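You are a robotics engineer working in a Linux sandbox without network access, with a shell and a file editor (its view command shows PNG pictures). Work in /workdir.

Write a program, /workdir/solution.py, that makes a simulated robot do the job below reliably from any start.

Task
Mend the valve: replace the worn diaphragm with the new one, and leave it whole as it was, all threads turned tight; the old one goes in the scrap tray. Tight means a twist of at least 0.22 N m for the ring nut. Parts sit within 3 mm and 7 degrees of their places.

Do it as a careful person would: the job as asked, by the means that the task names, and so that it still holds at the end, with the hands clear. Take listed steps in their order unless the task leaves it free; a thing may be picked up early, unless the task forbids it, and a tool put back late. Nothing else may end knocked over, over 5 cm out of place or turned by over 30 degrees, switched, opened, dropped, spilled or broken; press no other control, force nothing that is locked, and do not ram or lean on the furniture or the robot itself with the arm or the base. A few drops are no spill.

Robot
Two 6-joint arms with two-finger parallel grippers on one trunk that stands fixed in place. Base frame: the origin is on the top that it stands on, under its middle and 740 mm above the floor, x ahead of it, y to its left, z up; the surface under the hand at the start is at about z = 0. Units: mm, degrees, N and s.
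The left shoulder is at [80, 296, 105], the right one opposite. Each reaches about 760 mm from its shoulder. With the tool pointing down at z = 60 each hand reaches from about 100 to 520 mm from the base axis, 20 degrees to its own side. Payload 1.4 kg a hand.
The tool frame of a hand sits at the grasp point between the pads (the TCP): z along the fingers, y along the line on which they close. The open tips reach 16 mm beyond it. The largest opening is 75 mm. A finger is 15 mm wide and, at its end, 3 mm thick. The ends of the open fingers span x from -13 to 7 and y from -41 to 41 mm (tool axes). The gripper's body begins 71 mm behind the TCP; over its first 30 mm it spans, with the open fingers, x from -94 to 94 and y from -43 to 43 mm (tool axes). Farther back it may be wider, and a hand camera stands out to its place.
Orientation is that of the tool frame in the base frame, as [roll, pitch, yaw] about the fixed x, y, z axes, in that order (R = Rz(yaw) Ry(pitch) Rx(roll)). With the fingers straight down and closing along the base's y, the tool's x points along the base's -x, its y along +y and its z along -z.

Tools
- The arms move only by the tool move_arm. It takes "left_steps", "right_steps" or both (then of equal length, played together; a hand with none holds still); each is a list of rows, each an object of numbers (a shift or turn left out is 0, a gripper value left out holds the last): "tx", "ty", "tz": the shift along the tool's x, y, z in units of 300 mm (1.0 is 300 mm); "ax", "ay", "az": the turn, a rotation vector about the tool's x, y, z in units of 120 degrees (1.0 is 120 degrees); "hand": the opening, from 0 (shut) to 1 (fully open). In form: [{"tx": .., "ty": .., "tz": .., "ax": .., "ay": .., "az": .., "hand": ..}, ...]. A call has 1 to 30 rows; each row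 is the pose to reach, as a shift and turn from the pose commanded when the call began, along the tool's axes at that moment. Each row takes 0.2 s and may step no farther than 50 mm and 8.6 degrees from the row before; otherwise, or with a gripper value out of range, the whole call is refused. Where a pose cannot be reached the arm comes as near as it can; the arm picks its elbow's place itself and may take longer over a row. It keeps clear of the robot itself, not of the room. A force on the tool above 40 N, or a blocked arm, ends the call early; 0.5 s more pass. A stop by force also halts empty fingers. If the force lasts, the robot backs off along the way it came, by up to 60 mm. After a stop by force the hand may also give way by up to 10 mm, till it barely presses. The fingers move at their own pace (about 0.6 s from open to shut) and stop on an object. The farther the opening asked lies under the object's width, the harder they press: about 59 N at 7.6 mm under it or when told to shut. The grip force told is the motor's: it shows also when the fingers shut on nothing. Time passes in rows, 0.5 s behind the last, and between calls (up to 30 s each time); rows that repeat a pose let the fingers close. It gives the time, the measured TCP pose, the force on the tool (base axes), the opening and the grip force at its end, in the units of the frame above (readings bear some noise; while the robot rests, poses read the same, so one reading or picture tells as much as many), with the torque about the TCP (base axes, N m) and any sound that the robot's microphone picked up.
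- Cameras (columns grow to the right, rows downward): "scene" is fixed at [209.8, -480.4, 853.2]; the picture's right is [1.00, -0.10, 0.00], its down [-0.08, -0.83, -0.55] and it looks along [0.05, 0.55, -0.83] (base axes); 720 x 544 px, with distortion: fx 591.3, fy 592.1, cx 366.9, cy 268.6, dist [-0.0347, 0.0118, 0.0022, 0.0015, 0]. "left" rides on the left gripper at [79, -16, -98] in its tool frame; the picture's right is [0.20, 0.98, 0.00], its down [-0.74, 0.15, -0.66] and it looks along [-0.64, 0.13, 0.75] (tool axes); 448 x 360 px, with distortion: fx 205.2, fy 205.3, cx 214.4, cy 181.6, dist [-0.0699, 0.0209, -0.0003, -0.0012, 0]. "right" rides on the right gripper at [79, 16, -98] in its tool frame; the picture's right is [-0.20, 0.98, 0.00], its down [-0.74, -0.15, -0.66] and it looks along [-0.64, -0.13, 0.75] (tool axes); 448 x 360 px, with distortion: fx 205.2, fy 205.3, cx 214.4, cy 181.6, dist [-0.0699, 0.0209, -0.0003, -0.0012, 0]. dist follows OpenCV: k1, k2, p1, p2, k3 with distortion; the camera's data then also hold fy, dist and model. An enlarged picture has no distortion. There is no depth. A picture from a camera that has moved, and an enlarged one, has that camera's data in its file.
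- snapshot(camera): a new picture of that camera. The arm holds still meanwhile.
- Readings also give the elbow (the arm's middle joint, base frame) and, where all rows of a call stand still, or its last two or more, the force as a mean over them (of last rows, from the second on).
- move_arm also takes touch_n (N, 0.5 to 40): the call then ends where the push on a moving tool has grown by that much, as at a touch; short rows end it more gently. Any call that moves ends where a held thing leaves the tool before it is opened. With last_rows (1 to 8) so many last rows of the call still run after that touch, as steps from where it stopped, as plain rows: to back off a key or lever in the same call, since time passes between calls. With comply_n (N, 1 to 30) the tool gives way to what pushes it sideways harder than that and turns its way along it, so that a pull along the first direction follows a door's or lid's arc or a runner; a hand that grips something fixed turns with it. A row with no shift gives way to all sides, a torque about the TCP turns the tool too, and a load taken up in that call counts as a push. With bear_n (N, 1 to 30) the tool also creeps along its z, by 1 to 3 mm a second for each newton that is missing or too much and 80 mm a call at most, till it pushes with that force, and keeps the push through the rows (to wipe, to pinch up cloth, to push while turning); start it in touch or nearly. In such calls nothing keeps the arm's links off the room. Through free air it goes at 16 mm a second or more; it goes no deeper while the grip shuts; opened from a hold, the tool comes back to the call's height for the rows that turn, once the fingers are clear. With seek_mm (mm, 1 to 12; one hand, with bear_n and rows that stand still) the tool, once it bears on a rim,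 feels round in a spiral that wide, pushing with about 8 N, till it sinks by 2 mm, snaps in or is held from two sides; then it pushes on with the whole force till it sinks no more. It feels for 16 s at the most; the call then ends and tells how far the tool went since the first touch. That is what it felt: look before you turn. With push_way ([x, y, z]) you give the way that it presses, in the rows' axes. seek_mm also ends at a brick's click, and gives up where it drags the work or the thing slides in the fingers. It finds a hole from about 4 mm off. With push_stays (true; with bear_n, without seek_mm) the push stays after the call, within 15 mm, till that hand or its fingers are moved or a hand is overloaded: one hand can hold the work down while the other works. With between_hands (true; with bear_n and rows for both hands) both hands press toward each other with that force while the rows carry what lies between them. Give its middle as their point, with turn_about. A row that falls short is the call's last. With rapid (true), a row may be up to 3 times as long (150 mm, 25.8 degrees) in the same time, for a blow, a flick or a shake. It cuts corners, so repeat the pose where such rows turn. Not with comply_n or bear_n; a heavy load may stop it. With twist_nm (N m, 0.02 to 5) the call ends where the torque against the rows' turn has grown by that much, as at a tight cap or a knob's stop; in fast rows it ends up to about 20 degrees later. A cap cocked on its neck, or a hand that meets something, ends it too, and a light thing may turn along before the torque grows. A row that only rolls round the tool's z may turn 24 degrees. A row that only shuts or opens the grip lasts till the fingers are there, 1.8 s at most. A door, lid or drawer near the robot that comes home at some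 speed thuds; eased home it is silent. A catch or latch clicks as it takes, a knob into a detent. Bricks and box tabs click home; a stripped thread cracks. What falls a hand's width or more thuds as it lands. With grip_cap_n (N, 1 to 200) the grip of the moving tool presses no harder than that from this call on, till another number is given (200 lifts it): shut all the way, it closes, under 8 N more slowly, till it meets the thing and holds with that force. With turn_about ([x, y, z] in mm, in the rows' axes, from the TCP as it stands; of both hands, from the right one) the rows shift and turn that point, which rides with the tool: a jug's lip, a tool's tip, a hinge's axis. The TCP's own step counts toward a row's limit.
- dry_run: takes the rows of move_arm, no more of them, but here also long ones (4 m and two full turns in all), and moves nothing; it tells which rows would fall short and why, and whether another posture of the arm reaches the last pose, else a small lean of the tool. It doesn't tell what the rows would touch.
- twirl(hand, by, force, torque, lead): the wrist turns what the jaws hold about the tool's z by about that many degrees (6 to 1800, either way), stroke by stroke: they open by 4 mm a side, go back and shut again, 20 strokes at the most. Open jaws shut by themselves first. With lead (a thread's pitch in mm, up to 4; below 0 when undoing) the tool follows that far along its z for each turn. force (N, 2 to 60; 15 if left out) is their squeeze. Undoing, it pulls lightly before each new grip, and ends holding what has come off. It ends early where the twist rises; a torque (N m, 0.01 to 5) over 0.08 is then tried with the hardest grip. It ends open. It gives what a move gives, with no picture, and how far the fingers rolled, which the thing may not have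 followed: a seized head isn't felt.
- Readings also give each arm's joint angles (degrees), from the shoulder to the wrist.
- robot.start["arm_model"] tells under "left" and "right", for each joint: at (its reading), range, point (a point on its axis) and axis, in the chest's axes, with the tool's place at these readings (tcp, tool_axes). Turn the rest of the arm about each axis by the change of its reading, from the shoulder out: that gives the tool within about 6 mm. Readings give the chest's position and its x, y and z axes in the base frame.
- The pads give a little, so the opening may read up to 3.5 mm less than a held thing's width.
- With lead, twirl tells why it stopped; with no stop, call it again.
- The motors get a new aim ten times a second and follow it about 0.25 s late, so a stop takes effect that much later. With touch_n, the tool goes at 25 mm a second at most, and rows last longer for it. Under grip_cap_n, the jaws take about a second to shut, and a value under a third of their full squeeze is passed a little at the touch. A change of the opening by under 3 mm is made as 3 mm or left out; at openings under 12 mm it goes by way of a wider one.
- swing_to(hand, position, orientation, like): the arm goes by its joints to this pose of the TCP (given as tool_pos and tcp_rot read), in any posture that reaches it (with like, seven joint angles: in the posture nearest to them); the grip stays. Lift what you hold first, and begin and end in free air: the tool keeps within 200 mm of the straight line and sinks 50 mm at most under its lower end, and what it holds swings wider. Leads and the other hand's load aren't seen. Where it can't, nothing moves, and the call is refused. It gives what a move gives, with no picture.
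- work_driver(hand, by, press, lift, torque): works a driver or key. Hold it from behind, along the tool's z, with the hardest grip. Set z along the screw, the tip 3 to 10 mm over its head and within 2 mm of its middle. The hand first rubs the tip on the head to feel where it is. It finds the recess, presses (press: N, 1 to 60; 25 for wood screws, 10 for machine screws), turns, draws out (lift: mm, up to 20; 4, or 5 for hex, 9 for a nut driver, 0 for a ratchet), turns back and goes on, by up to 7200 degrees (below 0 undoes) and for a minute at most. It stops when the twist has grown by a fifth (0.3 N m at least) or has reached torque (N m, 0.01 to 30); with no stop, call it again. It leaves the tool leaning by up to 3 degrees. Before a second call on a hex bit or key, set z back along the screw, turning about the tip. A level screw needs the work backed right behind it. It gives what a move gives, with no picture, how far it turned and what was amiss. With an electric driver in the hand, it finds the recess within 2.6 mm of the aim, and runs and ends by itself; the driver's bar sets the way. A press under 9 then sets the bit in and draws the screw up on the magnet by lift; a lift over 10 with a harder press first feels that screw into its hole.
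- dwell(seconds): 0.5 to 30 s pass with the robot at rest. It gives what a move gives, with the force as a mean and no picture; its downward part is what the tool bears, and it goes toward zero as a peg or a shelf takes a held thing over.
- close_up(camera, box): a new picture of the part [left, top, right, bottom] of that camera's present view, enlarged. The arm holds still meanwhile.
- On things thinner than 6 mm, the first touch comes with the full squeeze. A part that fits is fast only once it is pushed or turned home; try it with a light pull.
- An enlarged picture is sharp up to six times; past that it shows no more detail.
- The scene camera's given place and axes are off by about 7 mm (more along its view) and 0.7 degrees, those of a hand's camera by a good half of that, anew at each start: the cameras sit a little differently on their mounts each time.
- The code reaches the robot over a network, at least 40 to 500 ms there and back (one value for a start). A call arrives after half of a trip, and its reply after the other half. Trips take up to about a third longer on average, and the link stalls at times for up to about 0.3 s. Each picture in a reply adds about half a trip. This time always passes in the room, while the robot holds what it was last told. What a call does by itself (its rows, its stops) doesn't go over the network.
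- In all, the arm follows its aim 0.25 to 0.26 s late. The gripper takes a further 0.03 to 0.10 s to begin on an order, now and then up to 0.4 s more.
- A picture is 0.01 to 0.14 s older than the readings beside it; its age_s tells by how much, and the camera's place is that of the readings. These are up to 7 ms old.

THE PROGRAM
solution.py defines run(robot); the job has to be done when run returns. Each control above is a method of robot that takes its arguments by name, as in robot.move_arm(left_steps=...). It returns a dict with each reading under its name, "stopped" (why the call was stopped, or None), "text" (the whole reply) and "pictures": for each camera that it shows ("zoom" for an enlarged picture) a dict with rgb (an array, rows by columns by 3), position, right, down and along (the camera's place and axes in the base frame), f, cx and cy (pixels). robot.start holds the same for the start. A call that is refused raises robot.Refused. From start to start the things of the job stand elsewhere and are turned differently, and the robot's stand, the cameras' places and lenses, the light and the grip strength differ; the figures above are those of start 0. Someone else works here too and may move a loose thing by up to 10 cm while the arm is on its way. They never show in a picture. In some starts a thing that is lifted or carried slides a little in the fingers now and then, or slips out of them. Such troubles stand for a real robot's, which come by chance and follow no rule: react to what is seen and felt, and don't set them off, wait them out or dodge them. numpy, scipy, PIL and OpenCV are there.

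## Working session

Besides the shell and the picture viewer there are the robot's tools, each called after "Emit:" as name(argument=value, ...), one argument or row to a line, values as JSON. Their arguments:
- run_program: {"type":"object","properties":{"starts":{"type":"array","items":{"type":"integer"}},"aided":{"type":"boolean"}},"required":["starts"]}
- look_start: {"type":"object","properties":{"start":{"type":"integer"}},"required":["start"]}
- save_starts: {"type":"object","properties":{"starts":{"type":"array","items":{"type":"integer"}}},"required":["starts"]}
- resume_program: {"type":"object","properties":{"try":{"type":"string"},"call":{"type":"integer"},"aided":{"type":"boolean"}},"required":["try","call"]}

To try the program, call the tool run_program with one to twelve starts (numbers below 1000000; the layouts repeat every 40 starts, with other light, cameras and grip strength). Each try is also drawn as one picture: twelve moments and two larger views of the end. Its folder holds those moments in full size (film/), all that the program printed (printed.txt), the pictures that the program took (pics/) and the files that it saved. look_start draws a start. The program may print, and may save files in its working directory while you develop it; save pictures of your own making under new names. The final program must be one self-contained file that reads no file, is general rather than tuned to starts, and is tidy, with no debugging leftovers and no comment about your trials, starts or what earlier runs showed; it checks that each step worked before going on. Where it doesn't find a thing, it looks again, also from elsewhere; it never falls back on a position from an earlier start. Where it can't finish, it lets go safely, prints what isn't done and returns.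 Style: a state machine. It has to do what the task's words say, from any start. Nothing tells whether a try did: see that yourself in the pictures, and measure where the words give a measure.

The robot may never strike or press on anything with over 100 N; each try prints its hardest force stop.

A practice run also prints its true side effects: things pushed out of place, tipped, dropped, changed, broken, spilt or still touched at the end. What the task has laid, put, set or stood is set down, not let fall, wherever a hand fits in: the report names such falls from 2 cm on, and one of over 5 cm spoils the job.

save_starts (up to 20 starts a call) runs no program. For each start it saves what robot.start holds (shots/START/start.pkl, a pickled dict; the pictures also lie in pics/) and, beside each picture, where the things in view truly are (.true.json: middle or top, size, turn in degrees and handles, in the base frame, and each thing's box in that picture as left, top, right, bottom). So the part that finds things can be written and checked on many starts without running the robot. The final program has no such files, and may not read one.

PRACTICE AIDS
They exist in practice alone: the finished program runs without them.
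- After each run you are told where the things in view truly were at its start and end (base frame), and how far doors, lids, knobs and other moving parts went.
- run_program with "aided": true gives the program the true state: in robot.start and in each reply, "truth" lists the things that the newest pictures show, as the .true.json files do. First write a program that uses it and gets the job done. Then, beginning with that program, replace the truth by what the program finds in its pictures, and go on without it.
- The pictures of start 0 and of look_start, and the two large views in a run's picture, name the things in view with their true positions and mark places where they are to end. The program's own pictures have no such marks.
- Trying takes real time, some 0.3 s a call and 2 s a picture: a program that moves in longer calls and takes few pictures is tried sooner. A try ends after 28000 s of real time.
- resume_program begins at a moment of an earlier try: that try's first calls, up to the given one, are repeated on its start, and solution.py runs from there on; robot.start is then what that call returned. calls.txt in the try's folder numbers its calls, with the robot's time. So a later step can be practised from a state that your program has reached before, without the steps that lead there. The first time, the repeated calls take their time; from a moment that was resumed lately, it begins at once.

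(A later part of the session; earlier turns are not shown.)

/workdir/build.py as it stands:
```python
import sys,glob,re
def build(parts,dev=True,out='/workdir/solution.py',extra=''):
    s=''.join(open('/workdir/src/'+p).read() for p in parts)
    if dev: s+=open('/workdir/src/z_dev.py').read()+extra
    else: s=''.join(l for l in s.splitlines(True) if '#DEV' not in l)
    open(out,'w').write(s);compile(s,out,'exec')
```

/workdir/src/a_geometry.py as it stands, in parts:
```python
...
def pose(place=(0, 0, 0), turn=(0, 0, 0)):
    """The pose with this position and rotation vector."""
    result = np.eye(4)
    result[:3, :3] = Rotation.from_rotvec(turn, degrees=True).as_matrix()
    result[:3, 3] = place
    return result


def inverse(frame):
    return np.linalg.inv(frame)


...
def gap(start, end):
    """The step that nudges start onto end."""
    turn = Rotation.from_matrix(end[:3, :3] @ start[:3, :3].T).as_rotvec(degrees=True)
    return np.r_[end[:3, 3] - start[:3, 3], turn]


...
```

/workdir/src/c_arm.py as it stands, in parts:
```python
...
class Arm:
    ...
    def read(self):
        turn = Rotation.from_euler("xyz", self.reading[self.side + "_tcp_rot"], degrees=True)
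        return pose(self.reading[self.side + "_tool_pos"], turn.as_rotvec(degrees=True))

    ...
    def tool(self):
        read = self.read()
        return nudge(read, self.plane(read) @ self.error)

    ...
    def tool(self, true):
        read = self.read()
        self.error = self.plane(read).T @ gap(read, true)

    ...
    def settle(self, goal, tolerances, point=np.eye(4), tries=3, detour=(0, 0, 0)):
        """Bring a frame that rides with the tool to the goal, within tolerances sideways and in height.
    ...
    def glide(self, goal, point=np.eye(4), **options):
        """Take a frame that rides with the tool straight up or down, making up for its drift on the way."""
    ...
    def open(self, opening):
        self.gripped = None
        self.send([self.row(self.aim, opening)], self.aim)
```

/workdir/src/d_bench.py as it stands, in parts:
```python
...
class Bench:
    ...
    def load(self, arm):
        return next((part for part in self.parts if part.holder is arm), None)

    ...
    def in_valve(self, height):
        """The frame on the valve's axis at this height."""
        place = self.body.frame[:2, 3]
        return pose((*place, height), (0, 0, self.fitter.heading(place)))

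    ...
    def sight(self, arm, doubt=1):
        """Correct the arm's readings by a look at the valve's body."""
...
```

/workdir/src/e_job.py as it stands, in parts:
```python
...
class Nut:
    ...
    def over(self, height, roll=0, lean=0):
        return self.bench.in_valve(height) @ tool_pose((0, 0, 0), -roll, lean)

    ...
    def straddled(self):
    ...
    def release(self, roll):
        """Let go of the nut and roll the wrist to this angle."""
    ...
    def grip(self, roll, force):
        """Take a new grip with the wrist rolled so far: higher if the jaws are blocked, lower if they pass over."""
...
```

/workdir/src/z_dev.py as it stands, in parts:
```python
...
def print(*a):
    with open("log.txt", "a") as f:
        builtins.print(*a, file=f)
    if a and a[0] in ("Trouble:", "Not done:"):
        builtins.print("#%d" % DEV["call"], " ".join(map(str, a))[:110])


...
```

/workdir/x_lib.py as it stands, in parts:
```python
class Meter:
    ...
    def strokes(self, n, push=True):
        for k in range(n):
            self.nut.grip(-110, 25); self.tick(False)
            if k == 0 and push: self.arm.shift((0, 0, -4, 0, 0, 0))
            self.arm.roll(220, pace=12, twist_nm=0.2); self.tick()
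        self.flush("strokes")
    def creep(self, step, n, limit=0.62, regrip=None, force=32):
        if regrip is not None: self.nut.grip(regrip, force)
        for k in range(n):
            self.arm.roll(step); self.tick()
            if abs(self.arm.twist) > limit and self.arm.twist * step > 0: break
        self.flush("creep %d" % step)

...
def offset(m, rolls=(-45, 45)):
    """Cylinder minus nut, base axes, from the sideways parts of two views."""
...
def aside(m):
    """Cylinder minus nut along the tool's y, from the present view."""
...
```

```bash
cd /workdir && cat src/b_vision.py
```

```text
# --------------------------------------------------------------------------------- vision

# Mean and spread of log(red / green), log(blue / green) and log brightness, balanced on the mat.
COLOURS = {
    "mat": ((-0.29, -0.225, -0.2), (0.06, 0.045, 0.5)),
    "dark": ((-0.02, -0.07, -0.95), (0.07, 0.06, 0.55)),
    "black": ((-0.02, -0.15, -1.5), (0.15, 0.25, 0.55)),
    "steel": ((-0.04, -0.07, 0.1), (0.09, 0.06, 0.5)),
    "white": ((0.02, -0.08, 0.4), (0.05, 0.04, 0.45)),
    "red": ((1.0, -0.22, -0.6), (0.3, 0.18, 0.6)),
    "blue": ((-0.5, 0.45, -0.55), (0.28, 0.18, 0.6)),
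    "brown": ((0.33, -0.44, -0.55), (0.09, 0.18, 0.5)),
    "brass": ((0.1, -1.1, -0.3), (0.16, 0.32, 0.55)),
}
COLOUR_INDEX = {name: index for index, name in enumerate(COLOURS)}
MEANS, SPREADS = np.array(list(COLOURS.values()), np.float32).swapaxes(0, 1)

# Points on a shape's visible outline, with the colours expected inside and outside of it.
Outline = namedtuple("Outline", "points pixels normals inside outside")


def intrinsics(shot):
    return np.array([[shot["f"], 0, shot["cx"]], [0, shot.get("fy", shot["f"]), shot["cy"]], [0, 0, 1.0]])


def camera_pose(shot):
    axes = np.array([shot["right"], shot["down"], shot["along"]]).T
    return pose(shot["position"], Rotation.from_matrix(axes).as_rotvec(degrees=True))


def white_balance(shot):
    """The colour that grey has in this camera, judged by the green mat."""
    rgb = shot["rgb"][::3, ::3].reshape(-1, 3) + 1.0
    green = (rgb[:, 1] > 1.15 * rgb[:, 0]) & (rgb[:, 1] > 1.1 * rgb[:, 2]) & (rgb[:, 1] > 30)
    return np.median(rgb[green] if green.any() else rgb, axis=0) / (0.73, 1, 0.79)


def likeness(traits, colour):
    """From 0 to 1, how well pixels suit the colours with these indices."""
    excess = (((traits - MEANS[colour]) / SPREADS[colour]) ** 2).sum(axis=-1) - 2
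    return (1 + np.maximum(excess, 0) / 6) ** -3


class Picture:
    """A picture without distortion, taken from a known pose."""

    def __init__(self, shot, place, grey):
        self.matrix, self.place = intrinsics(shot), place
        rgb = shot["rgb"]
        if "dist" in shot:
            rgb = cv2.undistort(rgb, self.matrix, np.array(shot["dist"], float))
        self.raw, self.grey = rgb, grey  #DEV
        self.rgb = cv2.GaussianBlur(rgb.astype(np.float32), (0, 0), 0.8)
        logs = np.log((self.rgb + 2) / grey.astype(np.float32))
        self.traits = np.dstack([logs[..., 0] - logs[..., 1], logs[..., 2] - logs[..., 1],
                                 np.log(np.exp(logs).mean(axis=-1) / 0.84)])

    def project(self, points):
        seen = apply(inverse(self.place), points) @ self.matrix.T
        return seen[..., :2] / np.maximum(seen[..., 2:], 1e-3)

    def rays(self, pixels):
        rays = np.c_[pixels, np.ones(len(pixels))] @ np.linalg.inv(self.matrix).T @ self.place[:3, :3].T
        return rays / np.linalg.norm(rays, axis=1, keepdims=True)

    def scale(self, point):
        """Pixels to the millimetre at this point."""
        return self.matrix[0, 0] / max(apply(inverse(self.place), point)[2], 1)

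    def within(self, pixels, border=0):
        return ((pixels >= border) & (pixels < np.array(self.rgb.shape[1::-1]) - 1 - border)).all(axis=-1)

    def share(self, colour, pixels):
        """How well these pixels suit the colours with these indices; 0 outside the picture."""
        shown = self.within(pixels)
        column, row = np.moveaxis(np.where(shown[..., None], pixels, 0).round().astype(int), -1, 0)
        return likeness(self.traits[row, column], colour) * shown

    def shows_mat(self, points):
        """For each point whether the bare mat is seen in its direction."""
        return self.share(COLOUR_INDEX["mat"], self.project(points)) > 0.35


def first_hits(picture, shape, pixels):
    """For each pixel the solid that it shows, or -1, and the distance to it."""
    origin, rays = picture.place[:3, 3], picture.rays(pixels)
    distances = []
    for piece in shape:
        slope = rays @ piece.planes[:, :3].T
        cut = -(piece.planes[:, :3] @ origin + piece.planes[:, 3]) / np.where(abs(slope) < 1e-9, 1e-9, slope)
        near = np.where(slope < 0, cut, -np.inf).max(axis=1)
        far = np.where(slope >= 0, cut, np.inf).min(axis=1)
        distances.append(np.where((near < far) & (near > 0), near, np.inf))
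    nearest = np.min(distances, axis=0)
    return np.where(np.isfinite(nearest), np.argmin(distances, axis=0), -1), nearest


def outline(picture, shape, others=(), spacing=4):
    """The shape's outline as the picture should show it among the other solids."""
    samples = [np.empty((0, 6))]
    for index, piece in enumerate(shape):
        if not piece.traced or apply(inverse(picture.place), piece.corners)[:, 2].min() < 5:
            continue
        pixels = picture.project(piece.corners)
        start = cv2.convexHull(pixels.astype(np.float32), returnPoints=False)[:, 0]
        end = np.roll(start, -1)
        edges = pixels[end] - pixels[start]
        sizes = np.linalg.norm(edges, axis=1)
        marks = np.r_[0, np.cumsum(sizes)]
        along = np.arange(spacing / 2, min(marks[-1], 5000), spacing)
        edge = np.searchsorted(marks, along) - 1
        part = ((along - marks[edge]) / sizes[edge])[:, None]
        points = piece.corners[start[edge]] * (1 - part) + piece.corners[end[edge]] * part
        normals = edges[edge, ::-1] * (1, -1) / sizes[edge, None]
        normals *= np.sign(((picture.project(points) - pixels.mean(axis=0)) * normals).sum(axis=1))[:, None]
        samples.append(np.c_[points, normals, np.full(len(edge), index)])
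    samples = np.vstack(samples)
    samples = samples[picture.within(picture.project(samples[:, :3]), 4)]
    points, normals, owner = samples[:, :3], samples[:, 3:5], samples[:, 5]
    pixels, solids = picture.project(points), list(shape) + list(others)
    colours = np.array([COLOUR_INDEX[s.colour] for s in solids] + [COLOUR_INDEX["mat"]])
    inner, _ = first_hits(picture, solids, pixels - 1.5 * normals)
    outer, behind = first_hits(picture, solids, pixels + 2.5 * normals)
    distance = np.linalg.norm(points - picture.place[:3, 3], axis=1)
    shown = (inner == owner) & (behind > distance - 1.5) & (colours[inner] != colours[outer])
    return Outline(points[shown], pixels[shown], normals[shown], colours[inner[shown]], colours[outer[shown]])


def profiles(layer, line, steps):
    """For each outline point the layer's values at these steps along its normal."""
    across = line.normals[:, None] * steps[:, None]
    spots = [(line.pixels + side * line.normals[:, ::-1] * (-1, 1))[:, None] + across for side in (-2, -1, 0, 1, 2)]
    return np.mean([cv2.remap(layer, spot.astype(np.float32), None, cv2.INTER_LINEAR, borderMode=cv2.BORDER_REPLICATE)
                    for spot in spots], axis=0)


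def agreement(picture, shape, others):
    """The share of the shape's outline that lies right on an edge, whatever the colours there are."""
    line = outline(picture, shape, others)
    if len(line.points) < 30:
        return 0.0
    rgb = profiles(picture.rgb, line, np.arange(-7, 8))
    return float(np.mean(abs(np.linalg.norm(rgb[:, 2:] - rgb[:, :-2], axis=2).argmax(axis=1) - 6) <= 1))


def edge_offsets(picture, line, reach):
    """How far along its normal each outline point finds its edge, and how clear that edge is."""
    band = int(np.clip(reach / 2, 3, 8))
    steps = np.arange(-reach - 3 * band, reach + band + 1)
    rows = np.arange(len(line.pixels))
    rgb, traits = profiles(picture.rgb, line, steps), profiles(picture.traits, line, steps)
    at = np.arange(3 * band, len(steps) - band)

    def bands(values):
        """Means just outside of each step, just inside of it, and deeper inside, where no gloss pales it."""
        sums = np.pad(np.cumsum(values, axis=1), ((0, 0), (1, 0))) / band
        return [sums[:, first + band] - sums[:, first] for first in (at + 1, at - band, at - 3 * band)]

    expected = MEANS[line.inside] - MEANS[line.outside]
    telling = expected / (SPREADS[line.inside] ** 2 + SPREADS[line.outside] ** 2)
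    outer, inner, _ = bands(np.einsum("nsc,nc->ns", traits, telling) / (telling * expected).sum(axis=1)[:, None])
    own_outside, own_inside, own_deep = bands(likeness(traits, line.inside[:, None]))
    ground_outside, ground_inside, _ = bands(likeness(traits, line.outside[:, None]))
    clarity = np.sqrt(np.maximum(own_inside, 0.7 * own_deep)) * np.maximum.reduce([
        np.clip(2.5 * (inner - outer), 0, 1) * np.sqrt(ground_outside),
        0.6 * (own_inside - own_outside), 0.8 * (ground_outside - ground_inside)])
    slope = np.pad(np.linalg.norm(rgb[:, 2:] - rgb[:, :-2], axis=2), ((0, 0), (1, 1)))
    best = (clarity * np.sqrt(slope[:, at] + 0.5) * np.exp(-0.5 * (steps[at] / (1.2 * reach)) ** 2)).argmax(axis=1)
    peak = at[best]
    for _ in range(2):
        climb = np.stack([slope[rows, peak + d] for d in (0, -1, 1)]).argmax(axis=0)
        peak = peak + climb.choose([0, -1, 1])
    before, top, after = (slope[rows, peak + d] for d in (-1, 0, 1))
    fraction = np.clip(0.5 * (before - after) / np.minimum(before - 2 * top + after, -1e-6), -0.5, 0.5)
    return steps[peak] + fraction, clarity[rows, best]


def best_slide(picture, line, axes, span):
    """How far to shift the outline along two axes to lay it best on the picture's colours."""
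    slides = np.array(list(product(np.linspace(-span, span, 31), repeat=2)))
    pixels = picture.project(line.points + (slides @ axes)[:, None])
    depth = max(3, span / 15 * picture.scale(line.points.mean(axis=0))) * line.normals
    inner, outer = pixels - depth, pixels + depth
    score = picture.share(line.inside, inner) * (
        1 + picture.share(line.outside, outer) - picture.share(line.inside, outer))
    return slides[score.mean(axis=1).argmax()]


def locate(picture, shape, guess, spread, others=(), span=0):
    """Fit a shape to the picture: its pose, and the share of its outline that was found.

    The spread tells how far the guess may be off, along and about its own axes.
    With a span, in mm, the shape is first sought that far around the guess.
    """
    middle = corners_of(shape).mean(axis=0)
    firmness = np.diag(1 / np.square(spread))
    scale = picture.scale(apply(guess, middle))

    def frame(step):
        return guess @ nudge(np.eye(4), step, middle)

    def motion(step, points):
        own = apply(inverse(frame(step)), points)
        return np.stack([picture.project(apply(frame(step + 1e-3 * axis), own)) - picture.project(points)
                         for axis in np.eye(6)], axis=-1) / 1e-3

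    dev_keep(picture, shape, guess, spread, others, span)  #DEV
    step = np.zeros(6)
    line = outline(picture, placed(shape, guess), others, 6)
    if span and len(line.points):
        loosest = np.argsort(np.negative(spread[:3]), kind="stable")[:2]
        step[loosest] = best_slide(picture, line, guess[:3, loosest].T, span)
    for reach in (8, 6, 4, 3, 2, 1.2, 0.8, 0.6)[0 if span > 10 else 2 if span else 4:]:
        reach = int(np.clip(reach * scale, 3, 30))
        line = outline(picture, placed(shape, frame(step)), others)
        if len(line.points) < 30:
            return guess, 0.0
        offsets, clarity = edge_offsets(picture, line, reach)
        slopes = np.einsum("ni,nij->nj", line.normals, motion(step, line.points))
        change = np.zeros(6)
        for round_ in range(12):
            misses, slack = offsets - slopes @ change, max(0.8, reach * 0.7 ** round_)
            weights = (clarity > 0.25) * clarity / (1 + (misses / slack) ** 2) ** 2 / (2 * max(1, slack)) ** 2
            change = np.linalg.solve(firmness + (slopes.T * weights) @ slopes,
                                     (slopes.T * weights) @ offsets - firmness @ step)
        step = step + change
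    dev_fit(picture, line, offsets, clarity, misses, step, firmness + (slopes.T * weights) @ slopes)  #DEV
    found = float(np.mean((clarity > 0.25) & (abs(misses) < 1.5)))
    return frame(step), max(found, (found + agreement(picture, placed(shape, frame(step)), others)) / 2)


def patches(picture, shape, colour, others):
    """Where on the mat the shape may stand, by patches of its colour and size; the likeliest first."""
    corners = corners_of([s for s in shape if s.colour == colour])
    middle, origin = corners.mean(axis=0), picture.place[:3, 3]
    ground = lathe([(1.3 * abs(corners_of(shape)[:, :2]).max() + 10, z) for z in (0, 1)], "mat").corners
    mask = ndimage.binary_closing(likeness(picture.traits, COLOUR_INDEX[colour]) > 0.35)
    count, _, stats, centres = cv2.connectedComponentsWithStats(mask.astype(np.uint8))
    found = []
    for index in range(1, count):
        area, ray = stats[index, cv2.CC_STAT_AREA], picture.rays(centres[[index]])[0]
        if area < 8 or ray[2] > -0.05:
            continue
        place = origin + ray * (middle[2] - origin[2]) / ray[2] - middle
        filled = area / cv2.contourArea(cv2.convexHull(picture.project(corners + place).astype(np.float32)))
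        if not (0.15 < filled < 3 and place[0] > -50 and length(place) < 900):
            continue
        on_mat = sum(picture.share(COLOUR_INDEX[floor], picture.project(ground + place)).mean()
                     for floor in ("mat", "brass") if floor != colour)
        hit = first_hits(picture, others, centres[[index]])[0][0]
        if on_mat > 0.05 and (hit < 0 or others[hit].colour != colour):
            found.append((abs(np.log(filled)) - 2 * on_mat, index, place))
    return [place for _, _, place in sorted(found)]


class Camera:
    def __init__(self, robot, name):
        self.robot, self.name = robot, name
        self.lens = robot.start["pictures"][name]
        self.grey = white_balance(self.lens)
        self.place = camera_pose(self.lens)

    def snapshot(self):
        shot = self.robot.snapshot(camera=self.name)["pictures"][self.name]
        return Picture(shot, self.place, self.grey)

    def close_up(self, points, margin):
        """An enlarged picture of the points and so many mm around them; None if they are out of view."""
        seen = apply(inverse(self.place), points)
        if seen[:, 2].min() < 10:
            return None
        pixels = cv2.projectPoints(seen, np.zeros(3), np.zeros(3), intrinsics(self.lens),
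                                   np.array(self.lens["dist"], float))[0][:, 0]
        border = margin * self.lens["f"] / seen[:, 2].mean()
        low = np.maximum(pixels.min(axis=0) - border, 0)
        high = np.minimum(pixels.max(axis=0) + border, self.lens["rgb"].shape[1::-1])
        if (high - low).min() < 16:
            return None
        box = [int(round(edge)) for edge in (*low, *high)]
        return Picture(self.robot.close_up(camera=self.name, box=box)["pictures"]["zoom"], self.place, self.grey)
```

```bash
cd /workdir && cat src/d_bench.py; cat src/z_dev.py; cat mk.py
```

```text
# ------------------------------------------------------------------------------ the things

@dataclass(eq=False)
class Thing:
    """Something to be found by its colour. Its frame lies in the middle of its foot."""
    name: str
    shape: list
    colour: str
    turns: tuple = (0,)  # The turns about its z that are tried when it is sought.
    frame: np.ndarray = None
    seated: bool = False  # Whether it sits in the valve.

    @property
    def twirl(self):
        """How far its turn about z is left free in a fit."""
        return 15 if len(self.turns) > 1 else 0.01

    @property
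    def top(self):
        return max(s.corners[:, 2].max() for s in self.shape)

    def solids(self):
        return [] if self.frame is None else placed(self.shape, self.frame)


@dataclass(eq=False)
class Part(Thing):
    """A part of the valve, or the parts that are carried together."""
    width: float = 0  # Between the fingers.
    opening: float = 0  # Of the fingers, to pass over it.
    slack: float = 16  # By how much the fingers open to let it go.
    grip: float = 0  # Height of the grasp above its foot.
    seat: float = 0  # Height of its foot in the valve.
    entry: float = 0  # Height of its foot when it has just come clear of the valve.
    hanging: list = None  # Its shape in the air, where that differs.
    holder: Arm = None
    hold: np.ndarray = None  # Its frame in the holder's tool frame.

    @property
    def hover(self):
        """How far above the grasp the finger tips are well clear of it."""
        return self.top + 40 - self.grip

    @property
    def slid(self):
        """Whether it hangs too low in the fingers to be carried safely."""
        return inverse(self.hold)[2, 3] > self.grip + 5

    def fills(self, arm):
        return arm.holding and abs(arm.opening - self.width) < 4

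    def planned_hold(self, lean):
        return inverse(tool_pose((-3, 0, self.grip), 0, lean))

    def solids(self):
        return placed(self.hanging or self.shape, self.holder.tool @ self.hold) if self.holder else super().solids()


def diaphragm(name, colour):
    return Part(name, diaphragm_shape(colour), colour, width=13.5, opening=30, slack=9, grip=27, seat=62, entry=70)


class Obstacles:
    """Solids as the upright prisms that hold them."""

    def __init__(self, solids):
        self.prisms = [(ConvexHull(s.corners[:, :2]).equations, s.corners[:, 2].max()) for s in solids]

    def gaps(self, points):
        """How far each point lies beside and above each prism."""
        beside = [(points[:, :2] @ edges[:, :2].T + edges[:, 2]).max(axis=1) for edges, _ in self.prisms]
        return np.array(beside), np.array([points[:, 2] - top for _, top in self.prisms])

    def clearance(self, points):
        return np.maximum(*self.gaps(points)).min()

    def lift(self, points):
        """How far the points must rise to pass well over everything near them."""
        beside, above = self.gaps(points)
        return np.max(18 - above[beside < 25], initial=0)


# ------------------------------------------------------------------------------- the bench

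FOUND, SPOTTED = 0.55, 0.62  # The share of an outline that must be seen, where it is expected and elsewhere.
CELL = 10
CELLS = np.stack(np.meshgrid(np.arange(0, 600, CELL), np.arange(-650, 650, CELL), 0), axis=-1)[:, :, 0]


class Bench:
    """What is known of the things on the mat, and how the arms get about among them."""

    def __init__(self, robot):
        self.arms = [Arm(robot, "left"), Arm(robot, "right")]
        self.scene = Camera(robot, "scene")
        self.body = Thing("valve body", BODY, "steel")
        self.tray = Thing("scrap tray", TRAY, "brass", turns=tuple(range(0, 180, 30)))
        self.worn, self.new = diaphragm("worn diaphragm", "brown"), diaphragm("new diaphragm", "white")
        self.piston = Part("piston", PISTON + placed(SPRING, pose((0, 0, 22))), "brass",
                           width=27.5, opening=50, grip=19, seat=76, entry=88)
        self.cylinder = Part("air cylinder", CYLINDER + NUT, "blue", width=36.5, opening=66, grip=40, seat=70,
                             entry=133, hanging=CYLINDER + placed(NUT, pose((0, 0, NUT_TIGHT - 70))))
        self.parts = [self.worn, self.new, self.piston, self.cylinder]
        self.bare = np.zeros(CELLS.shape[:2], bool)
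        self.fitter = None  # The arm that works at the valve.

    def load(self, arm):
        return next((part for part in self.parts if part.holder is arm), None)

    def solids(self, *but):
        return [s for thing in (self.body, self.tray, *self.parts) if thing not in but for s in thing.solids()]

    def obstacles(self, *but):
        """The things and the robot's stand, but for these things and the feet of these arms."""
        return Obstacles(self.solids(*but) + [TRUNK] + [arm.foot for arm in self.arms if arm not in but])

    def around(self, thing):
        """Everything else that a picture of the thing may show."""
        return self.solids(thing) + [s for arm in self.arms for s in arm.fingers()]

    def in_valve(self, height):
        """The frame on the valve's axis at this height."""
        place = self.body.frame[:2, 3]
        return pose((*place, height), (0, 0, self.fitter.heading(place)))

    def seat(self, part):
        part.frame, part.seated, part.holder = self.in_valve(part.seat), True, None

    # ---- finding things

    def measure(self, camera, shape, guess, spread, others, span=0):
        """The shape's pose in a close-up of where it should be; None if it is not seen there."""
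        picture = camera.close_up(apply(guess, corners_of(shape)), 6 + span)
        found, score = locate(picture, shape, guess, spread, others, span) if picture else (None, 0)
        return found if score > FOUND else None

    def sight(self, arm, doubt=1):
        """Correct the arm's readings by a look at the valve's body."""
        for doubt in (doubt, 3 * doubt):
            found = self.measure(arm.camera, BODY, self.body.frame, np.repeat((3, 1), 3) * doubt,
                                 self.around(self.body), span=4 * doubt)
            if found is not None:
                arm.tool = self.body.frame @ inverse(found) @ arm.tool
                return
        raise Trouble("the valve is not seen")

    def spot(self, camera, thing, picture=None, doubt=1):
        """Seek the thing all over the camera's view. Returns whether it was found."""
        picture, others = picture or camera.snapshot(), self.around(thing)
        spread = np.r_[np.array([15, 15, 4, 1.5, 1.5]) * doubt, thing.twirl]
        span = 10 + np.ptp(corners_of(thing.shape), axis=0).max() / 8
        for place in patches(picture, thing.shape, thing.colour, others)[:3]:
            guesses = [pose(place, (0, 0, turn)) for turn in thing.turns]
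            zoom = camera.close_up(np.vstack([apply(guess, corners_of(thing.shape)) for guess in guesses]), span)
            fits = [locate(zoom, thing.shape, guess, spread, others, span) for guess in guesses if zoom]
            frame, score = max(fits, key=lambda fit: fit[1], default=(None, 0))
            dev_spot(camera, thing, place, frame, score)  #DEV
            if score > SPOTTED:
                thing.frame = frame
                return True
        return False

    def sweep(self):
        """The hands' cameras, each when it has come to its next point of view."""
        for arm in sorted(self.arms, key=lambda arm: self.load(arm) is not None):
            for swing in (-60, -5, 50):
                self.travel(arm, arm.lookout(swing * arm.outward))
                yield arm.camera

    def seek(self, thing, doubt=1):
        """Seek the thing from all points of view. Returns whether it was found."""
        return any(self.spot(camera, thing, doubt=doubt) for camera in chain([self.scene], self.sweep(), [self.scene]))

    def search(self, thing, doubt=1):
        if not self.seek(thing, doubt):
            raise Trouble(f"the {thing.name} is not found")

    def find_valve(self):
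        """Find the whole valve, choose the arm for it, and level both arms' readings by it."""
        self.body.frame = None
        for part in self.parts:
            part.frame = None
        shape = BODY + placed(self.cylinder.hanging, pose((0, 0, self.cylinder.seat)))
        valve = Thing("valve", shape, "blue", turns=tuple(range(0, 180, 30)))
        self.search(valve, doubt=3)
        place = valve.frame[:2, 3]
        self.arms.sort(key=lambda arm: length(place - arm.base))
        self.fitter = self.arms[0]
        for arm in reversed(self.arms):
            self.travel(arm, arm.lookout(arm.heading(place)))
            if self.spot(arm.camera, valve, doubt=3):
                tip = np.degrees(np.cross(valve.frame[:3, 2], (0, 0, 1)))
                level = upright(nudge(valve.frame, np.r_[0, 0, 0, tip], arm.tool[:3, 3]))
                arm.tool = level @ inverse(valve.frame) @ arm.tool
            elif arm is self.fitter:
                raise Trouble("the valve is not seen from close by")
        self.body.frame = level
        for part in (self.worn, self.piston, self.cylinder):
            self.seat(part)

    def survey(self):
        """Note from all points of view where the mat is bare, and find the tray and the new diaphragm."""
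        for camera in self.sweep():
            picture = camera.snapshot()
            self.bare |= picture.shows_mat(CELLS)
            for thing in (self.tray, self.new):
                if thing.frame is None:
                    self.spot(camera, thing, picture)
        for thing in (self.tray, self.new):
            if thing.frame is None:
                self.search(thing, doubt=2)

    # ---- choosing poses and ways

    def stance(self, arm, part, hold, place, *but):
        """The best frame for the part to stand in at this place while it is held like this, or None."""
        obstacles, hand = self.obstacles(part, *but), hand_points(part.opening)
        sight_line = np.linspace((0, 0, 12), apply(inverse(hold), arm.mount[:3, 3]), 12)[1:]

        def cost(roll):
            frame = pose(place, (0, 0, arm.heading(place) + roll))
            clearance = obstacles.clearance(apply(frame @ inverse(hold), hand))
            return abs(roll) / 10 - min(clearance, 22) - min(obstacles.clearance(apply(frame, sight_line)), 14)

        frames = (pose(place, (0, 0, arm.heading(place) + roll)) for roll in sorted(range(-80, 81, 20), key=cost))
        return next((frame for frame in frames if self.has_room(arm, part, hold, frame, *but)), None)

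    def has_room(self, arm, part, hold, frame, *but):
        """Whether the hand can come down on the part in this frame. Close to the arm's foot, the robot is asked."""
        high, low = (raised(frame, height) @ inverse(hold) for height in (part.hover + 15, 0))
        hand = apply(low, hand_points(part.opening))
        if self.obstacles(part, arm, *but).clearance(hand) < 3 or min(arm.room(high), arm.room(low)) < 4:
            return False
        closer = pose(arm.plane(low)[:3, :3] @ (-7, 0, 0))
        return (Obstacles([arm.foot]).clearance(hand) > 3
                or arm.can_go(*self.way(arm, high)[1::2], closer @ high, closer @ low))

    def fitting(self, arm, part, hold):
        """The part's frame on its seat, if it can be worked there while it is held like this; else None."""
        heights = (part.seat, part.entry + 12)
        if arm is self.fitter and all(arm.room(self.in_valve(z) @ inverse(hold)) > 1 for z in heights):
            return self.in_valve(part.seat)
        return None

    def free_spot(self, part, takers):
        """A frame on the bare mat where the part can be set down, and taken up again by these arms."""
        arm, cells = part.holder, CELLS.reshape(-1, 3)
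        apart = self.obstacles(part).gaps(cells)[0].min(axis=0)
        known = ndimage.median_filter(self.bare, 3) | (apart < 35).reshape(self.bare.shape)
        room = ndimage.distance_transform_edt(np.pad(known, 1))[1:-1, 1:-1] * CELL
        bare = room.ravel()
        merit = np.minimum(apart, 100) - 0.2 * np.linalg.norm(cells - (arm.tool @ part.hold)[:3, 3], axis=1)
        for user in {arm, *takers}:
            outward = cells[:, :2] - user.base
            reach = np.linalg.norm(outward, axis=1)
            merit -= np.maximum(235 - reach, 0) + 0.3 * np.maximum(reach - 310, 0) + 2 * np.maximum(reach - 460, 0)
            # The gripper's body overhangs the spot on its outward side.
            beyond = (cells[:, :2] - cells[0, :2] + 45 * outward / np.maximum(reach, 1)[:, None]) / CELL
            bare = np.minimum(bare, ndimage.map_coordinates(room, beyond.T[::-1], order=1) - 15)
        merit += np.minimum(bare, 80)
        merit[(bare < 40) | (apart < 45)] = -np.inf
        for index in np.argsort(-merit)[:120:3]:
            frame = self.stance(arm, part, part.hold, cells[index]) if np.isfinite(merit[index]) else None
            if frame is not None and all(self.stance(taker, part, part.planned_hold(LEAN), cells[index]) is not None
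                                         for taker in takers):
                return frame
        raise Trouble(f"there is no free spot for the {part.name}")

    def way(self, arm, goal):
        """Poses along the straight line to the goal, but wide of the arm's base and over what is in between.

        A part is carried as low as that allows.
        """
        start, part = arm.tool, self.load(arm)
        points = hand_points(arm.opening)
        if part:
            points = np.vstack([points, apply(inverse(start), corners_of(part.solids()))[::4]])
        obstacles = self.obstacles(part, arm)
        ends = [end[:3, 3] - (*arm.base, 0) for end in (start, goal)]
        radii, distance = [length(end[:2]) for end in ends], length(ends[1] - ends[0])
        first, last = (pose(turn=(0, 0, -bearing(end))) @ frame for end, frame in zip(ends, (start, goal)))
        frames = []
        for share in np.linspace(0, 1, 3 + int(distance / 22)):
            place = ends[0] + share * (ends[1] - ends[0])
            frame = nudge(first, share * gap(first, last))
            height = min(start[2, 3], goal[2, 3]) if part and 0 < share < 1 else place[2]
            nearest = min(230, max(radii), radii[0] + share * distance, radii[1] + (1 - share) * distance)
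            frame[:3, 3] = max(length(place[:2]), nearest), 0, height
            frames.append(pose((*arm.base, 0), (0, 0, bearing(place))) @ frame)
        heights = np.array([frame[2, 3] + obstacles.lift(apply(frame, points)) for frame in frames])
        heights = np.minimum(np.maximum.accumulate(heights), np.maximum.accumulate(heights[::-1])[::-1])
        heights = np.maximum(heights, np.r_[heights[:1], heights[:-1]].clip(max=heights[1:].max()))
        return [raised(frame, height - frame[2, 3]) for frame, height in zip(frames, heights)]

    def travel(self, arm, goal, opening=None):
        """Take the hand through free air to the goal, with the other arm out of its way."""
        self.go_home(*(other for other in self.arms if other is not arm))
        self.cross(arm, goal, opening)

    def cross(self, arm, goal, opening=None):
        first, *way = self.way(arm, goal)
        if first[2, 3] > arm.tool[2, 3] + 8:
            arm.go(first, pace=20)
        arm.go(*way, opening=opening)
        if way[-1][2, 3] > goal[2, 3] + 5:
            arm.go(goal, pace=20)

    def go_home(self, *arms):
        for arm in arms:
            if length(gap(arm.tool, arm.home)[:3]) > 40:
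                self.cross(arm, arm.home)


# ------------------------------------------------------------------------------ development
import json, pickle, base64, time, sys
np.set_printoptions(suppress=True, precision=2, linewidth=220)
DEV = dict(fit=0, call=0, truth={}, draw=True, tag="")
import builtins


def print(*a):
    with open("log.txt", "a") as f:
        builtins.print(*a, file=f)
    if a and a[0] in ("Trouble:", "Not done:"):
        builtins.print("#%d" % DEV["call"], " ".join(map(str, a))[:110])


def dev_keep(picture, shape, guess, spread, others, span):
    if DEV["draw"]:
        pack = lambda S: [(s.corners.astype(np.float32), s.colour, s.traced) for s in S]
        pickle.dump(dict(png=cv2.imencode(".png", picture.raw)[1].tobytes(), K=picture.matrix, place=picture.place, grey=picture.grey, shape=pack(shape), guess=guess, spread=spread, others=pack(others), span=span, who=sys._getframe(2).f_code.co_name), open("fit%03d.pkl" % (DEV["fit"] + 1), "wb"))


def dev_fit(picture, line, offsets, clarity, misses, step, H):
    DEV["fit"] += 1
    good = (clarity > 0.25) & (abs(misses) < 1.5)
    who = sys._getframe(2).f_code.co_name
    print("     fit", DEV["fit"], who, DEV["tag"], "n", len(good), "inl %.2f" % good.mean(), "x", step, "sd", np.sqrt(np.diag(np.linalg.inv(H))))
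    if DEV["draw"]:
        im = picture.raw[:, :, ::-1].copy()
        for u, g, c in zip(line.pixels, good, clarity):
            cv2.circle(im, tuple(np.round(u).astype(int)), 1, (0, 255, 0) if g else (255, 0, 255) if c > 0.25 else (0, 160, 255), -1)
        cv2.imwrite("fit%03d_%s.jpg" % (DEV["fit"], who), im, [1, 88])


STANDARD = ("time:", "chest") + tuple(s + k for s in ("left", "right") for k in ("_tool_pos", "_tcp_rot", "_ft_force", "_torque", "_gripper_width", "_finger_force", "_joint angles", "_elbow", " joints allow"))


def dev_move(arm, rows, options, lag):
    r, h = arm.reading, arm.side
    f = sys._getframe(2)
    names = []
    while f and len(names) < 3 and f.f_code.co_name != "run":
        if f.f_code.co_name not in ("steer", "send"):
            names.append(f.f_code.co_name)
        f = f.f_back
    extra = [l for l in r["text"].split("\n") if l and not l.startswith(STANDARD) and "mean force" not in l and l != r["stopped"]]
    print("#%d [%.0f] %s %s n%d %s: at %s lag %s F %s M %s w %s g %s" % (DEV["call"], r["time"], h[0], "<".join(names), len(rows), options or "", arm.tool[:3, 3].round(1), lag.round(1), r[h + "_ft_force"], r[h + "_torque"], r[h + "_gripper_width"], r[h + "_finger_force"]), ("STOP " + r["stopped"]) if r["stopped"] else "", extra or "")


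def dev_note(*a):
    print("     note", *a)


def dev_spot(camera, thing, place, frame, score):
    print("     spot", camera.name, thing.name, place.round(), "->", None if frame is None else (frame[:3, 3].round(1), round(tilt(frame), 1), round(bearing(frame[:3, 0]))), "score %.2f" % score)


class DevPickler(pickle.Pickler):
    def persistent_id(self, o):
        if isinstance(o, DevRobot): return "robot"
        if isinstance(o, type) and o.__module__ == __name__: return "class " + o.__name__
        if isinstance(o, State): return "state " + o.name
        if isinstance(o, np.ndarray) and o.dtype == np.uint8 and o.ndim == 3: return "picture %d %d" % o.shape[:2]


def dev_save(job):
    DevPickler(open("state%04d.pkl" % DEV["call"], "wb")).dump(job)


def dev_state(job):
    DEV["job"] = job
    print("=== STATE", job.state.name, "call", DEV["call"], "real %.0f" % (time.time() - DEV.setdefault("t0", time.time())), "error", [(a.side, a.error.round(1)) for a in job.bench.arms])
    dev_save(job)
    if job.state.name == DEV.get("stop"):
        job.state = State.WITHDRAW
    if job.state.name == "UNDO_NUT" or DEV.get("stop"):
        dev_map(job.bench)
        print("   things", [(t.name, t.frame[:3, 3].round(), round(bearing(t.frame[:3, 0]))) for t in (job.bench.body, job.bench.tray, job.bench.new) if t.frame is not None])


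def dev_map(b):
    im = cv2.resize(np.dstack([b.bare * 255] * 3).astype(np.uint8), None, fx=4, fy=4, interpolation=cv2.INTER_NEAREST)
    for s in b.solids():
        cv2.polylines(im, [cv2.convexHull(((s.corners[:, :2] + (5, 655)) * 0.4).astype(np.int32))], True, (0, 0, 255))
    cv2.imwrite("map.jpg", im[::-1])


def dev_trouble(job):
    job.bench.scene.snapshot()


def dev_resume(robot):
    import io
    class U(pickle.Unpickler):
        def persistent_load(self, k):
            kind, *rest = k.split()
            return robot if kind == "robot" else globals()[rest[0]] if kind == "class" else State[rest[0]] if kind == "state" else np.zeros((int(rest[0]), int(rest[1]), 3), np.uint8)
    job = U(io.BytesIO(base64.b64decode(DEV["resume"]))).load()
    for a in job.bench.arms:
        a.reading = robot.start
    DEV["call"] = DEV["from"]
    return job


class DevRobot:
    def __init__(self, robot):
        self.robot, self.Refused = robot, robot.Refused
        self.start = dict(robot.start)

    def __getattr__(self, name):
        if name.startswith("__"):

        def call(**kw):
            r = (dev_inject(self.robot, kw) if name == "move_arm" and DEV.get("inject") else None) or getattr(self.robot, name)(**kw)
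            DEV["call"] += 1
            for t in r.get("truth") or []:
                if "centre" in t:
                    now = (t["centre"], t["tilt"], t["yaw"] if t["name"] == "ring nut" else 0)
                    if DEV["truth"].get(t["name"]) != now:
                        print("        TRUTH", t["name"], now[:2], t["yaw"])
                    DEV["truth"][t["name"]] = now
            return r
        return call
"""mk.py [final] [stop=STATE] [resume=run/stateNNNN.pkl] [nodraw] [extra=file]"""
import sys,base64,re
from build import build
P=['a_geometry.py','b_vision.py','c_arm.py','d_bench.py','e_job.py']
extra=''
for a in sys.argv[1:]:
    k,_,v=a.partition('=')
    if k=='stop': extra+='\nDEV["stop"]=%r\n'%v
    if k=='nodraw': extra+='\nDEV["draw"]=False\n'
    if k=='extra': extra+=open(v).read()
    if k=='resume': extra+='\nDEV["resume"]=%r\nDEV["from"]=%d\n'%(base64.b64encode(open(v,'rb').read()).decode(),int(re.search(r'state(\d+)',v)[1]))
build(P,dev='final' not in sys.argv,extra=extra)
```

```bash
cd /workdir && cat >> x_lib.py <<'EOF'

def ecc_test(m, roll, n=5, ecc=-4, force=6, level=37, opening=52):
    b, arm, nut = m.bench, m.arm, m.nut
    nut.release(roll); b.sight(arm)
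    goal = nut.over(m.nutz + level, roll) @ pose((-ecc, 0, 0))
    arm.settle(goal, (1, 2)); arm.open(opening); b.sight(arm)
    e, _, h, _, _ = aside(m)
    rel = inverse(arm.tool) @ b.in_valve(m.nutz + 18)
    x = rel[0, 3]
    out = ["ecc roll %d x %.1f tilt %s: e %.2f h %.2f" % (roll, x, gap(np.eye(4), inverse(goal) @ arm.tool)[3:5].round(1), e, h)]
    want = h
    for k in range(n):
        w0 = arm.wrist; p0 = arm.read()[:3, 3]
        arm.roll(np.clip(np.degrees(want / x), -20, 20))
        e0, _, h0, _, _ = aside(m)
        p1 = arm.read()[:3, 3]
        arm.grip(force); p2 = arm.read()[:3, 3]; arm.open(opening); p3 = arm.read()[:3, 3]
        e, _, h, _, _ = aside(m)
        y = arm.tool[:3, 1]
        out.append("\n   rolled %.1f e %.2f h %.2f dy %.1f %.1f %.1f -> e %.2f h %.2f" % (arm.wrist - w0, e0, h0, (p1 - p0) @ y, (p2 - p1) @ y, (p3 - p2) @ y, e, h))
        want = -e
    builtins.print(" ".join(out))
EOF
cat > x_b.py <<'EOF'

def experiment(job):
    m = Meter(job); arm = m.arm; nut = m.nut
    with nut.straddled():
        m.strokes(6); m.nutz = 63.8
        builtins.print(offset(m))
        for roll in (-45, 45):
            ecc_test(m, roll, 4)
        builtins.print(offset(m))
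        arm.glide(nut.over(nut.level + 2, 45), touch_n=15)
        m.creep(10, 9, regrip=-110)
        m.creep(4, 40, regrip=-80, limit=0.66)
EOF
cat x_lib.py x_b.py > /tmp/x.py; python3 mk.py nodraw resume=runs/033_start289/state0250.pkl extra=/tmp/x.py; ls runs | tail -3
```

```text
066_start289
067_start289
068_start289
```

Emit:
resume_program(
  try="033_start289",
  call=250,
  aided=true,
)

```text
start 289: the program ran to its end; ended at 607 s after 164 calls; force stops 0; side effects: none; picture: runs/069_start289/film.png
truly, at the start (base frame, mm): new diaphragm middle [285.0, -277.0, 13.0], turned 99.0 degrees; air cylinder middle [210.0, -100.0, 107.0], turned -90.0 degrees; ring nut middle [210.0, -100.0, 72.0], turned -90.0 degrees; scrap tray top [270.0, -430.0, 4.0], turned -90.0 degrees; scrap tray middle [270.0, -430.0, 16.0], turned -90.0 degrees; leaflet middle [509.0, -42.0, 133.0], turned -72.0 degrees
truly, at the end (base frame, mm): air cylinder middle [209.0, -100.0, 107.0], turned -91.0 degrees; ring nut middle [210.0, -100.0, 72.0], turned -65.0 degrees; worn diaphragm middle [272.0, -432.0, 17.0], turned -175.0 degrees; scrap tray top [270.0, -430.0, 4.0], turned -90.0 degrees; leaflet middle [509.0, -42.0, 133.0], turned -72.0 degrees; scrap tray middle [270.0, -430.0, 16.0], turned -90.0 degrees
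strokes [z77]219:0.10 [z76]437:0.15 654:0.11 [z75]873:0.13 [z74]1090:0.16 [z73]1307:0.12 | yaw 133.0 cyl ([210.0, -100.0, 107.0], 0, 0)
[0.5 0.1]
ecc roll -45 x -2.2 tilt [-0.  -0.3]: e -0.64 h 0.30 
   rolled -7.5 e -0.47 h 0.92 dy -2.0 1.2 0.0 -> e -0.74 h 0.76 
   rolled -19.1 e -0.87 h 0.39 dy -1.1 1.0 0.1 -> e 0.53 h -0.58 
   rolled 13.1 e 0.50 h -3.51 dy 3.3 -2.4 -0.1 -> e 0.66 h -0.67 
   rolled 16.8 e 0.53 h -1.26 dy 1.4 -0.5 -0.0 -> e 0.77 h -0.64
ecc roll 45 x -3.7 tilt [-0.   0.4]: e -0.26 h 0.84 
   rolled -12.3 e -0.15 h 1.44 dy -2.0 1.4 0.1 -> e -0.37 h 0.40 
   rolled -5.8 e -0.30 h 0.94 dy -1.2 0.4 0.1 -> e -0.23 h 0.21 
   rolled -3.7 e -0.21 h 0.79 dy -0.9 0.5 0.2 -> e -0.59 h -0.10 
   rolled -9.1 e -0.59 h -0.30 dy -0.9 0.6 0.2 -> e 0.45 h -1.15
[-0.83  0.41]
creep 10 1316:0.06 1325:0.11 1335:0.17 1344:0.12 1355:0.12 1365:0.13 1375:0.12 [z72]1384:0.13 1395:0.14 | yaw 45.0 cyl ([209.0, -100.0, 107.0], 0, 0)
creep 4 1397:0.07 1400:0.14 1404:0.10 1408:0.11 1412:0.08 1416:0.14 1420:0.12 1424:0.10 1428:0.12 1432:0.11 1436:0.11 1440:0.10 1444:0.12 1448:0.12 1452:0.10 1456:0.11 1460:0.16 1464:0.10 1468:0.13 1472:0.11 1476:0.11 1480:0.10 1484:0.10 1488:0.05 1491:0.17 1494:0.28 1497:0.31 1498:0.34 1499:0.45 1502:0.63 1505:0.69 | yaw -65.0 cyl ([209.0, -100.0, 107.0], 0, 0)
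```

```bash
cd /workdir && python3 -c "
import pickle,glob,numpy as np
f=sorted(glob.glob('shots/*/start.pkl'))[0]
s=pickle.load(open(f,'rb'))
m=s['arm_model']['right']
for k,v in m.items(): print(k,v)
"; grep -n "ecc_test" runs/069_start289/log.txt | head -24 | cut -c1-230
```

```text
at [0.53, 26.23, 0.0, 73.79, 81.56, 89.55, 0.53]
range [[-148.0, 173.0], [-88.0, 118.0], [0.0, 0.0], [2.0, 175.0], [-88.0, 88.0], [2.0, 178.0], [-118.0, 118.0]]
point [[60.0, -300.0, -40.9], [80.0, -299.8, 0.0], [80.0, -299.8, 0.0], [196.7, -298.7, 236.9], [448.4, -296.4, 253.3], [485.8, -296.0, 178.3], [445.3, -296.1, 144.1]]
axis [[0.0, 0.0, 1.0], [-0.0093, 1.0, 0.0], [0.0, 0.0, 0.0], [-0.0093, 1.0, 0.0], [-0.0093, 1.0, 0.0], [-0.9996, -0.0093, 0.0276], [-0.0277, 0.0077, -0.9996]]
slides [False, False, False, False, False, False, False]
tcp [397.7, -295.1, 14.3]
tool_axes [[-0.9996, -0.0001, 0.0277], [0.0001, 1.0, 0.0077], [-0.0277, 0.0077, -0.9996]]
64:#297 [478] r roll<release<ecc_test n5 : at [211.2 -98.2  89.2] lag [-1.9 -0.3 -0.7  0.   0.1  0.7] F [2.1, 2.8, 1.1] M [0.03, -0.01, -0.08] w 72.0 g 0.1  
66:#299 [480] r settle<ecc_test<experiment n2 : at [ 207.1 -104.7   96.2] lag [ 1.1  2.8  3.9  0.8 -0.4  0.7] F [-1.7, -2.1, -2.7] M [0.08, -0.03, -0.08] w 72.0 g 0.0  
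67:#300 [481] r settle<ecc_test<experiment n1 : at [ 209.4 -100.6  104.2] lag [ 0.9  1.  -1.  -0.   0.   0.4] F [-1.1, -3.9, -3.8] M [0.05, 0.01, -0.01] w 72.0 g 0.0  
68:#301 [482] r settle<ecc_test<experiment n1 : at [ 210.4 -100.6  104.2] lag [ 0.3  0.3 -3.4 -0.3  0.1  0.4] F [-0.5, -0.9, -0.7] M [0.01, 0.01, 0.0] w 72.0 g 0.1  
69:#302 [483] r open<ecc_test<experiment n1 : at [ 210.7 -100.7  104.3] lag [-0.   0.3 -3.1 -0.3  0.1  0.3] F [0.4, 0.2, -0.1] M [0.02, 0.02, -0.03] w 53.2 g 0.1  
74:#305 [486] r roll<ecc_test<experiment n1 : at [211.9 -98.5 103.5] lag [-1.7 -1.2 -2.1 -0.   0.1  0.8] F [2.6, 4.9, 2.1] M [-0.08, 0.07, -0.09] w 53.2 g 0.0  
79:#307 [489] r grip<ecc_test<experiment n1 {'grip_cap_n': 6}: at [211.  -99.7 103. ] lag [-0.8  0.  -1.6 -0.   0.1  0.5] F [1.1, 1.3, 0.4] M [0.0, 0.02, -0.05] w 36.4 g 5.2  
80:#308 [490] r open<ecc_test<experiment n1 : at [211.  -99.8 103. ] lag [-0.8  0.1 -1.6 -0.   0.1  0.5] F [1.2, 2.4, 0.9] M [-0.02, 0.04, -0.04] w 51.6 g 0.0  
84:#310 [492] r roll<ecc_test<experiment n1 : at [211.6 -98.7 103.8] lag [-1.4 -1.  -2.4 -0.3  0.1  0.7] F [2.3, 4.2, 2.5] M [-0.04, -0.03, -0.07] w 51.6 g 0.1  
89:#312 [495] r grip<ecc_test<experiment n1 {'grip_cap_n': 6}: at [211.1 -99.8 103.2] lag [-0.9  0.1 -1.8 -0.1  0.2  0.5] F [0.2, 1.0, -0.2] M [0.02, 0.01, -0.05] w 36.0 g 5.9  
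90:#313 [496] r open<ecc_test<experiment n1 : at [211.  -99.8 103.2] lag [-0.8  0.1 -1.8 -0.   0.1  0.5] F [1.6, 0.6, 0.4] M [-0.02, -0.02, -0.05] w 52.0 g 0.1  
94:#315 [498] r roll<ecc_test<experiment n1 : at [ 207.6 -100.3  103.6] lag [ 2.6  0.6 -2.2 -0.2  0.2 -0.6] F [-1.9, -3.1, -2.4] M [0.04, -0.03, 0.08] w 52.0 g 0.1  
99:#317 [501] r grip<ecc_test<experiment n1 {'grip_cap_n': 6}: at [ 210.1 -100.   103.9] lag [-0.2  0.3 -2.2 -0.1  0.5 -0.3] F [-1.3, -2.4, 0.5] M [0.02, -0.04, 0.01] w 36.8 g 5.8  
101:#318 [502] r open<ecc_test<experiment n1 : at [210.1 -99.8 103.9] lag [-0.2  0.1 -2.2 -0.2  0.5 -0.3] F [-1.1, -0.6, 0.0] M [-0.05, -0.03, 0.05] w 51.6 g 0.0  
105:#320 [504] r roll<ecc_test<experiment n1 : at [ 208.8 -100.7  103.7] lag [ 1.1  1.  -2.  -0.2  0.5 -0.7] F [-2.9, -3.2, -3.2] M [0.05, 0.02, 0.04] w 51.6 g 0.1  
109:#322 [507] r grip<ecc_test<experiment n1 {'grip_cap_n': 6}: at [ 209.3 -100.4  103.7] lag [ 0.6  0.7 -2.  -0.3  0.5 -0.6] F [-1.3, -0.2, -0.9] M [-0.01, -0.04, 0.04] w 36.8 g 4.9  
110:#323 [508] r open<ecc_test<experiment n1 : at [ 209.3 -100.3  103.7] lag [ 0.6  0.6 -2.  -0.3  0.6 -0.6] F [-0.3, -1.6, -0.3] M [0.01, -0.01, 0.05] w 51.6 g 0.1  
114:#325 [510] r open<release<ecc_test n1 : at [ 209.3 -100.3  103.8] lag [ 0.6  0.6 -2.1 -0.3  0.6 -0.6] F [-0.3, -1.9, -0.3] M [-0.02, -0.01, 0.05] w 71.6 g 0.0  
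115:#326 [511] r roll<release<ecc_test n4 : at [211.  -99.  102.5] lag [-1.1 -0.7 -0.8  0.2  0.2 -0.7] F [0.3, 0.7, 0.5] M [0.0, -0.08, 0.08] w 71.6 g 0.0  
117:#328 [513] r settle<ecc_test<experiment n1 : at [ 206.6 -100.4  101.6] lag [-2.2  1.4 -1.6  0.5 -0.  -0.2] F [3.8, 1.9, 2.4] M [-0.07, 0.04, 0.07] w 71.6 g 0.1  
118:#329 [514] r settle<ecc_test<experiment n1 : at [205.6 -98.5 101.4] lag [-2.2  1.6 -2.1  0.4 -0.  -0.2] F [1.8, -0.2, 0.9] M [-0.05, 0.01, 0.09] w 71.6 g 0.1  
119:#330 [516] r open<ecc_test<experiment n1 : at [205.  -97.6 101.3] lag [-1.3  0.5 -1.7  0.3  0.1 -0.2] F [1.9, 2.1, 0.8] M [-0.01, 0.04, 0.0] w 52.8 g 0.0  
124:#333 [518] r roll<ecc_test<experiment n1 : at [ 204.4 -101.7  102. ] lag [ 0.4  3.3 -2.3  0.2  0.1  0.7] F [-1.7, -3.1, -1.8] M [0.0, -0.05, -0.05] w 52.8 g 0.1  
128:#335 [522] r grip<ecc_test<experiment n1 {'grip_cap_n': 6}: at [ 204.6 -100.1  101.5] lag [ 0.1  0.8 -1.2  0.1  0.2  0.5] F [-0.2, -1.3, -0.3] M [0.01, 0.06, -0.04] w 36.8 g 5.8  
```

```bash
cd /workdir && python3 - <<'EOF'
s=open('x_lib.py').read()
s=s.replace("arm.roll(np.clip(np.degrees(want / x), -20, 20))","arm.roll(np.clip(np.degrees(want / x), -20, 20), pace=pace)").replace("def ecc_test(m, roll, n=5,","def ecc_test(m, roll, n=5, pace=1,")
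open('x_lib.py','w').write(s)
EOF
cat > x_b.py <<'EOF'

def experiment(job):
    m = Meter(job); arm = m.arm; nut = m.nut
    with nut.straddled():
        m.strokes(6); m.nutz = 63.8
        nut.release(0)
        for pace in (0.5, 1, 2, 4):
            out = []
            for a in (8, 8, -8, -8, 3, -3):
                p0 = arm.read(); arm.roll(a, pace=pace); g = gap(np.eye(4), inverse(p0) @ arm.read())
                out.append("%d: %.1f %.1f r%.1f" % (a, g[0], g[1], g[5]))
            builtins.print(pace, " | ".join(out))
        builtins.print(offset(m))
        for roll in (-45, 45):
            ecc_test(m, roll, 4, pace=0.75)
        builtins.print(offset(m))
EOF
cat x_lib.py x_b.py > /tmp/x.py; python3 mk.py nodraw resume=runs/033_start289/state0250.pkl extra=/tmp/x.py
```

```text
(no output)
```

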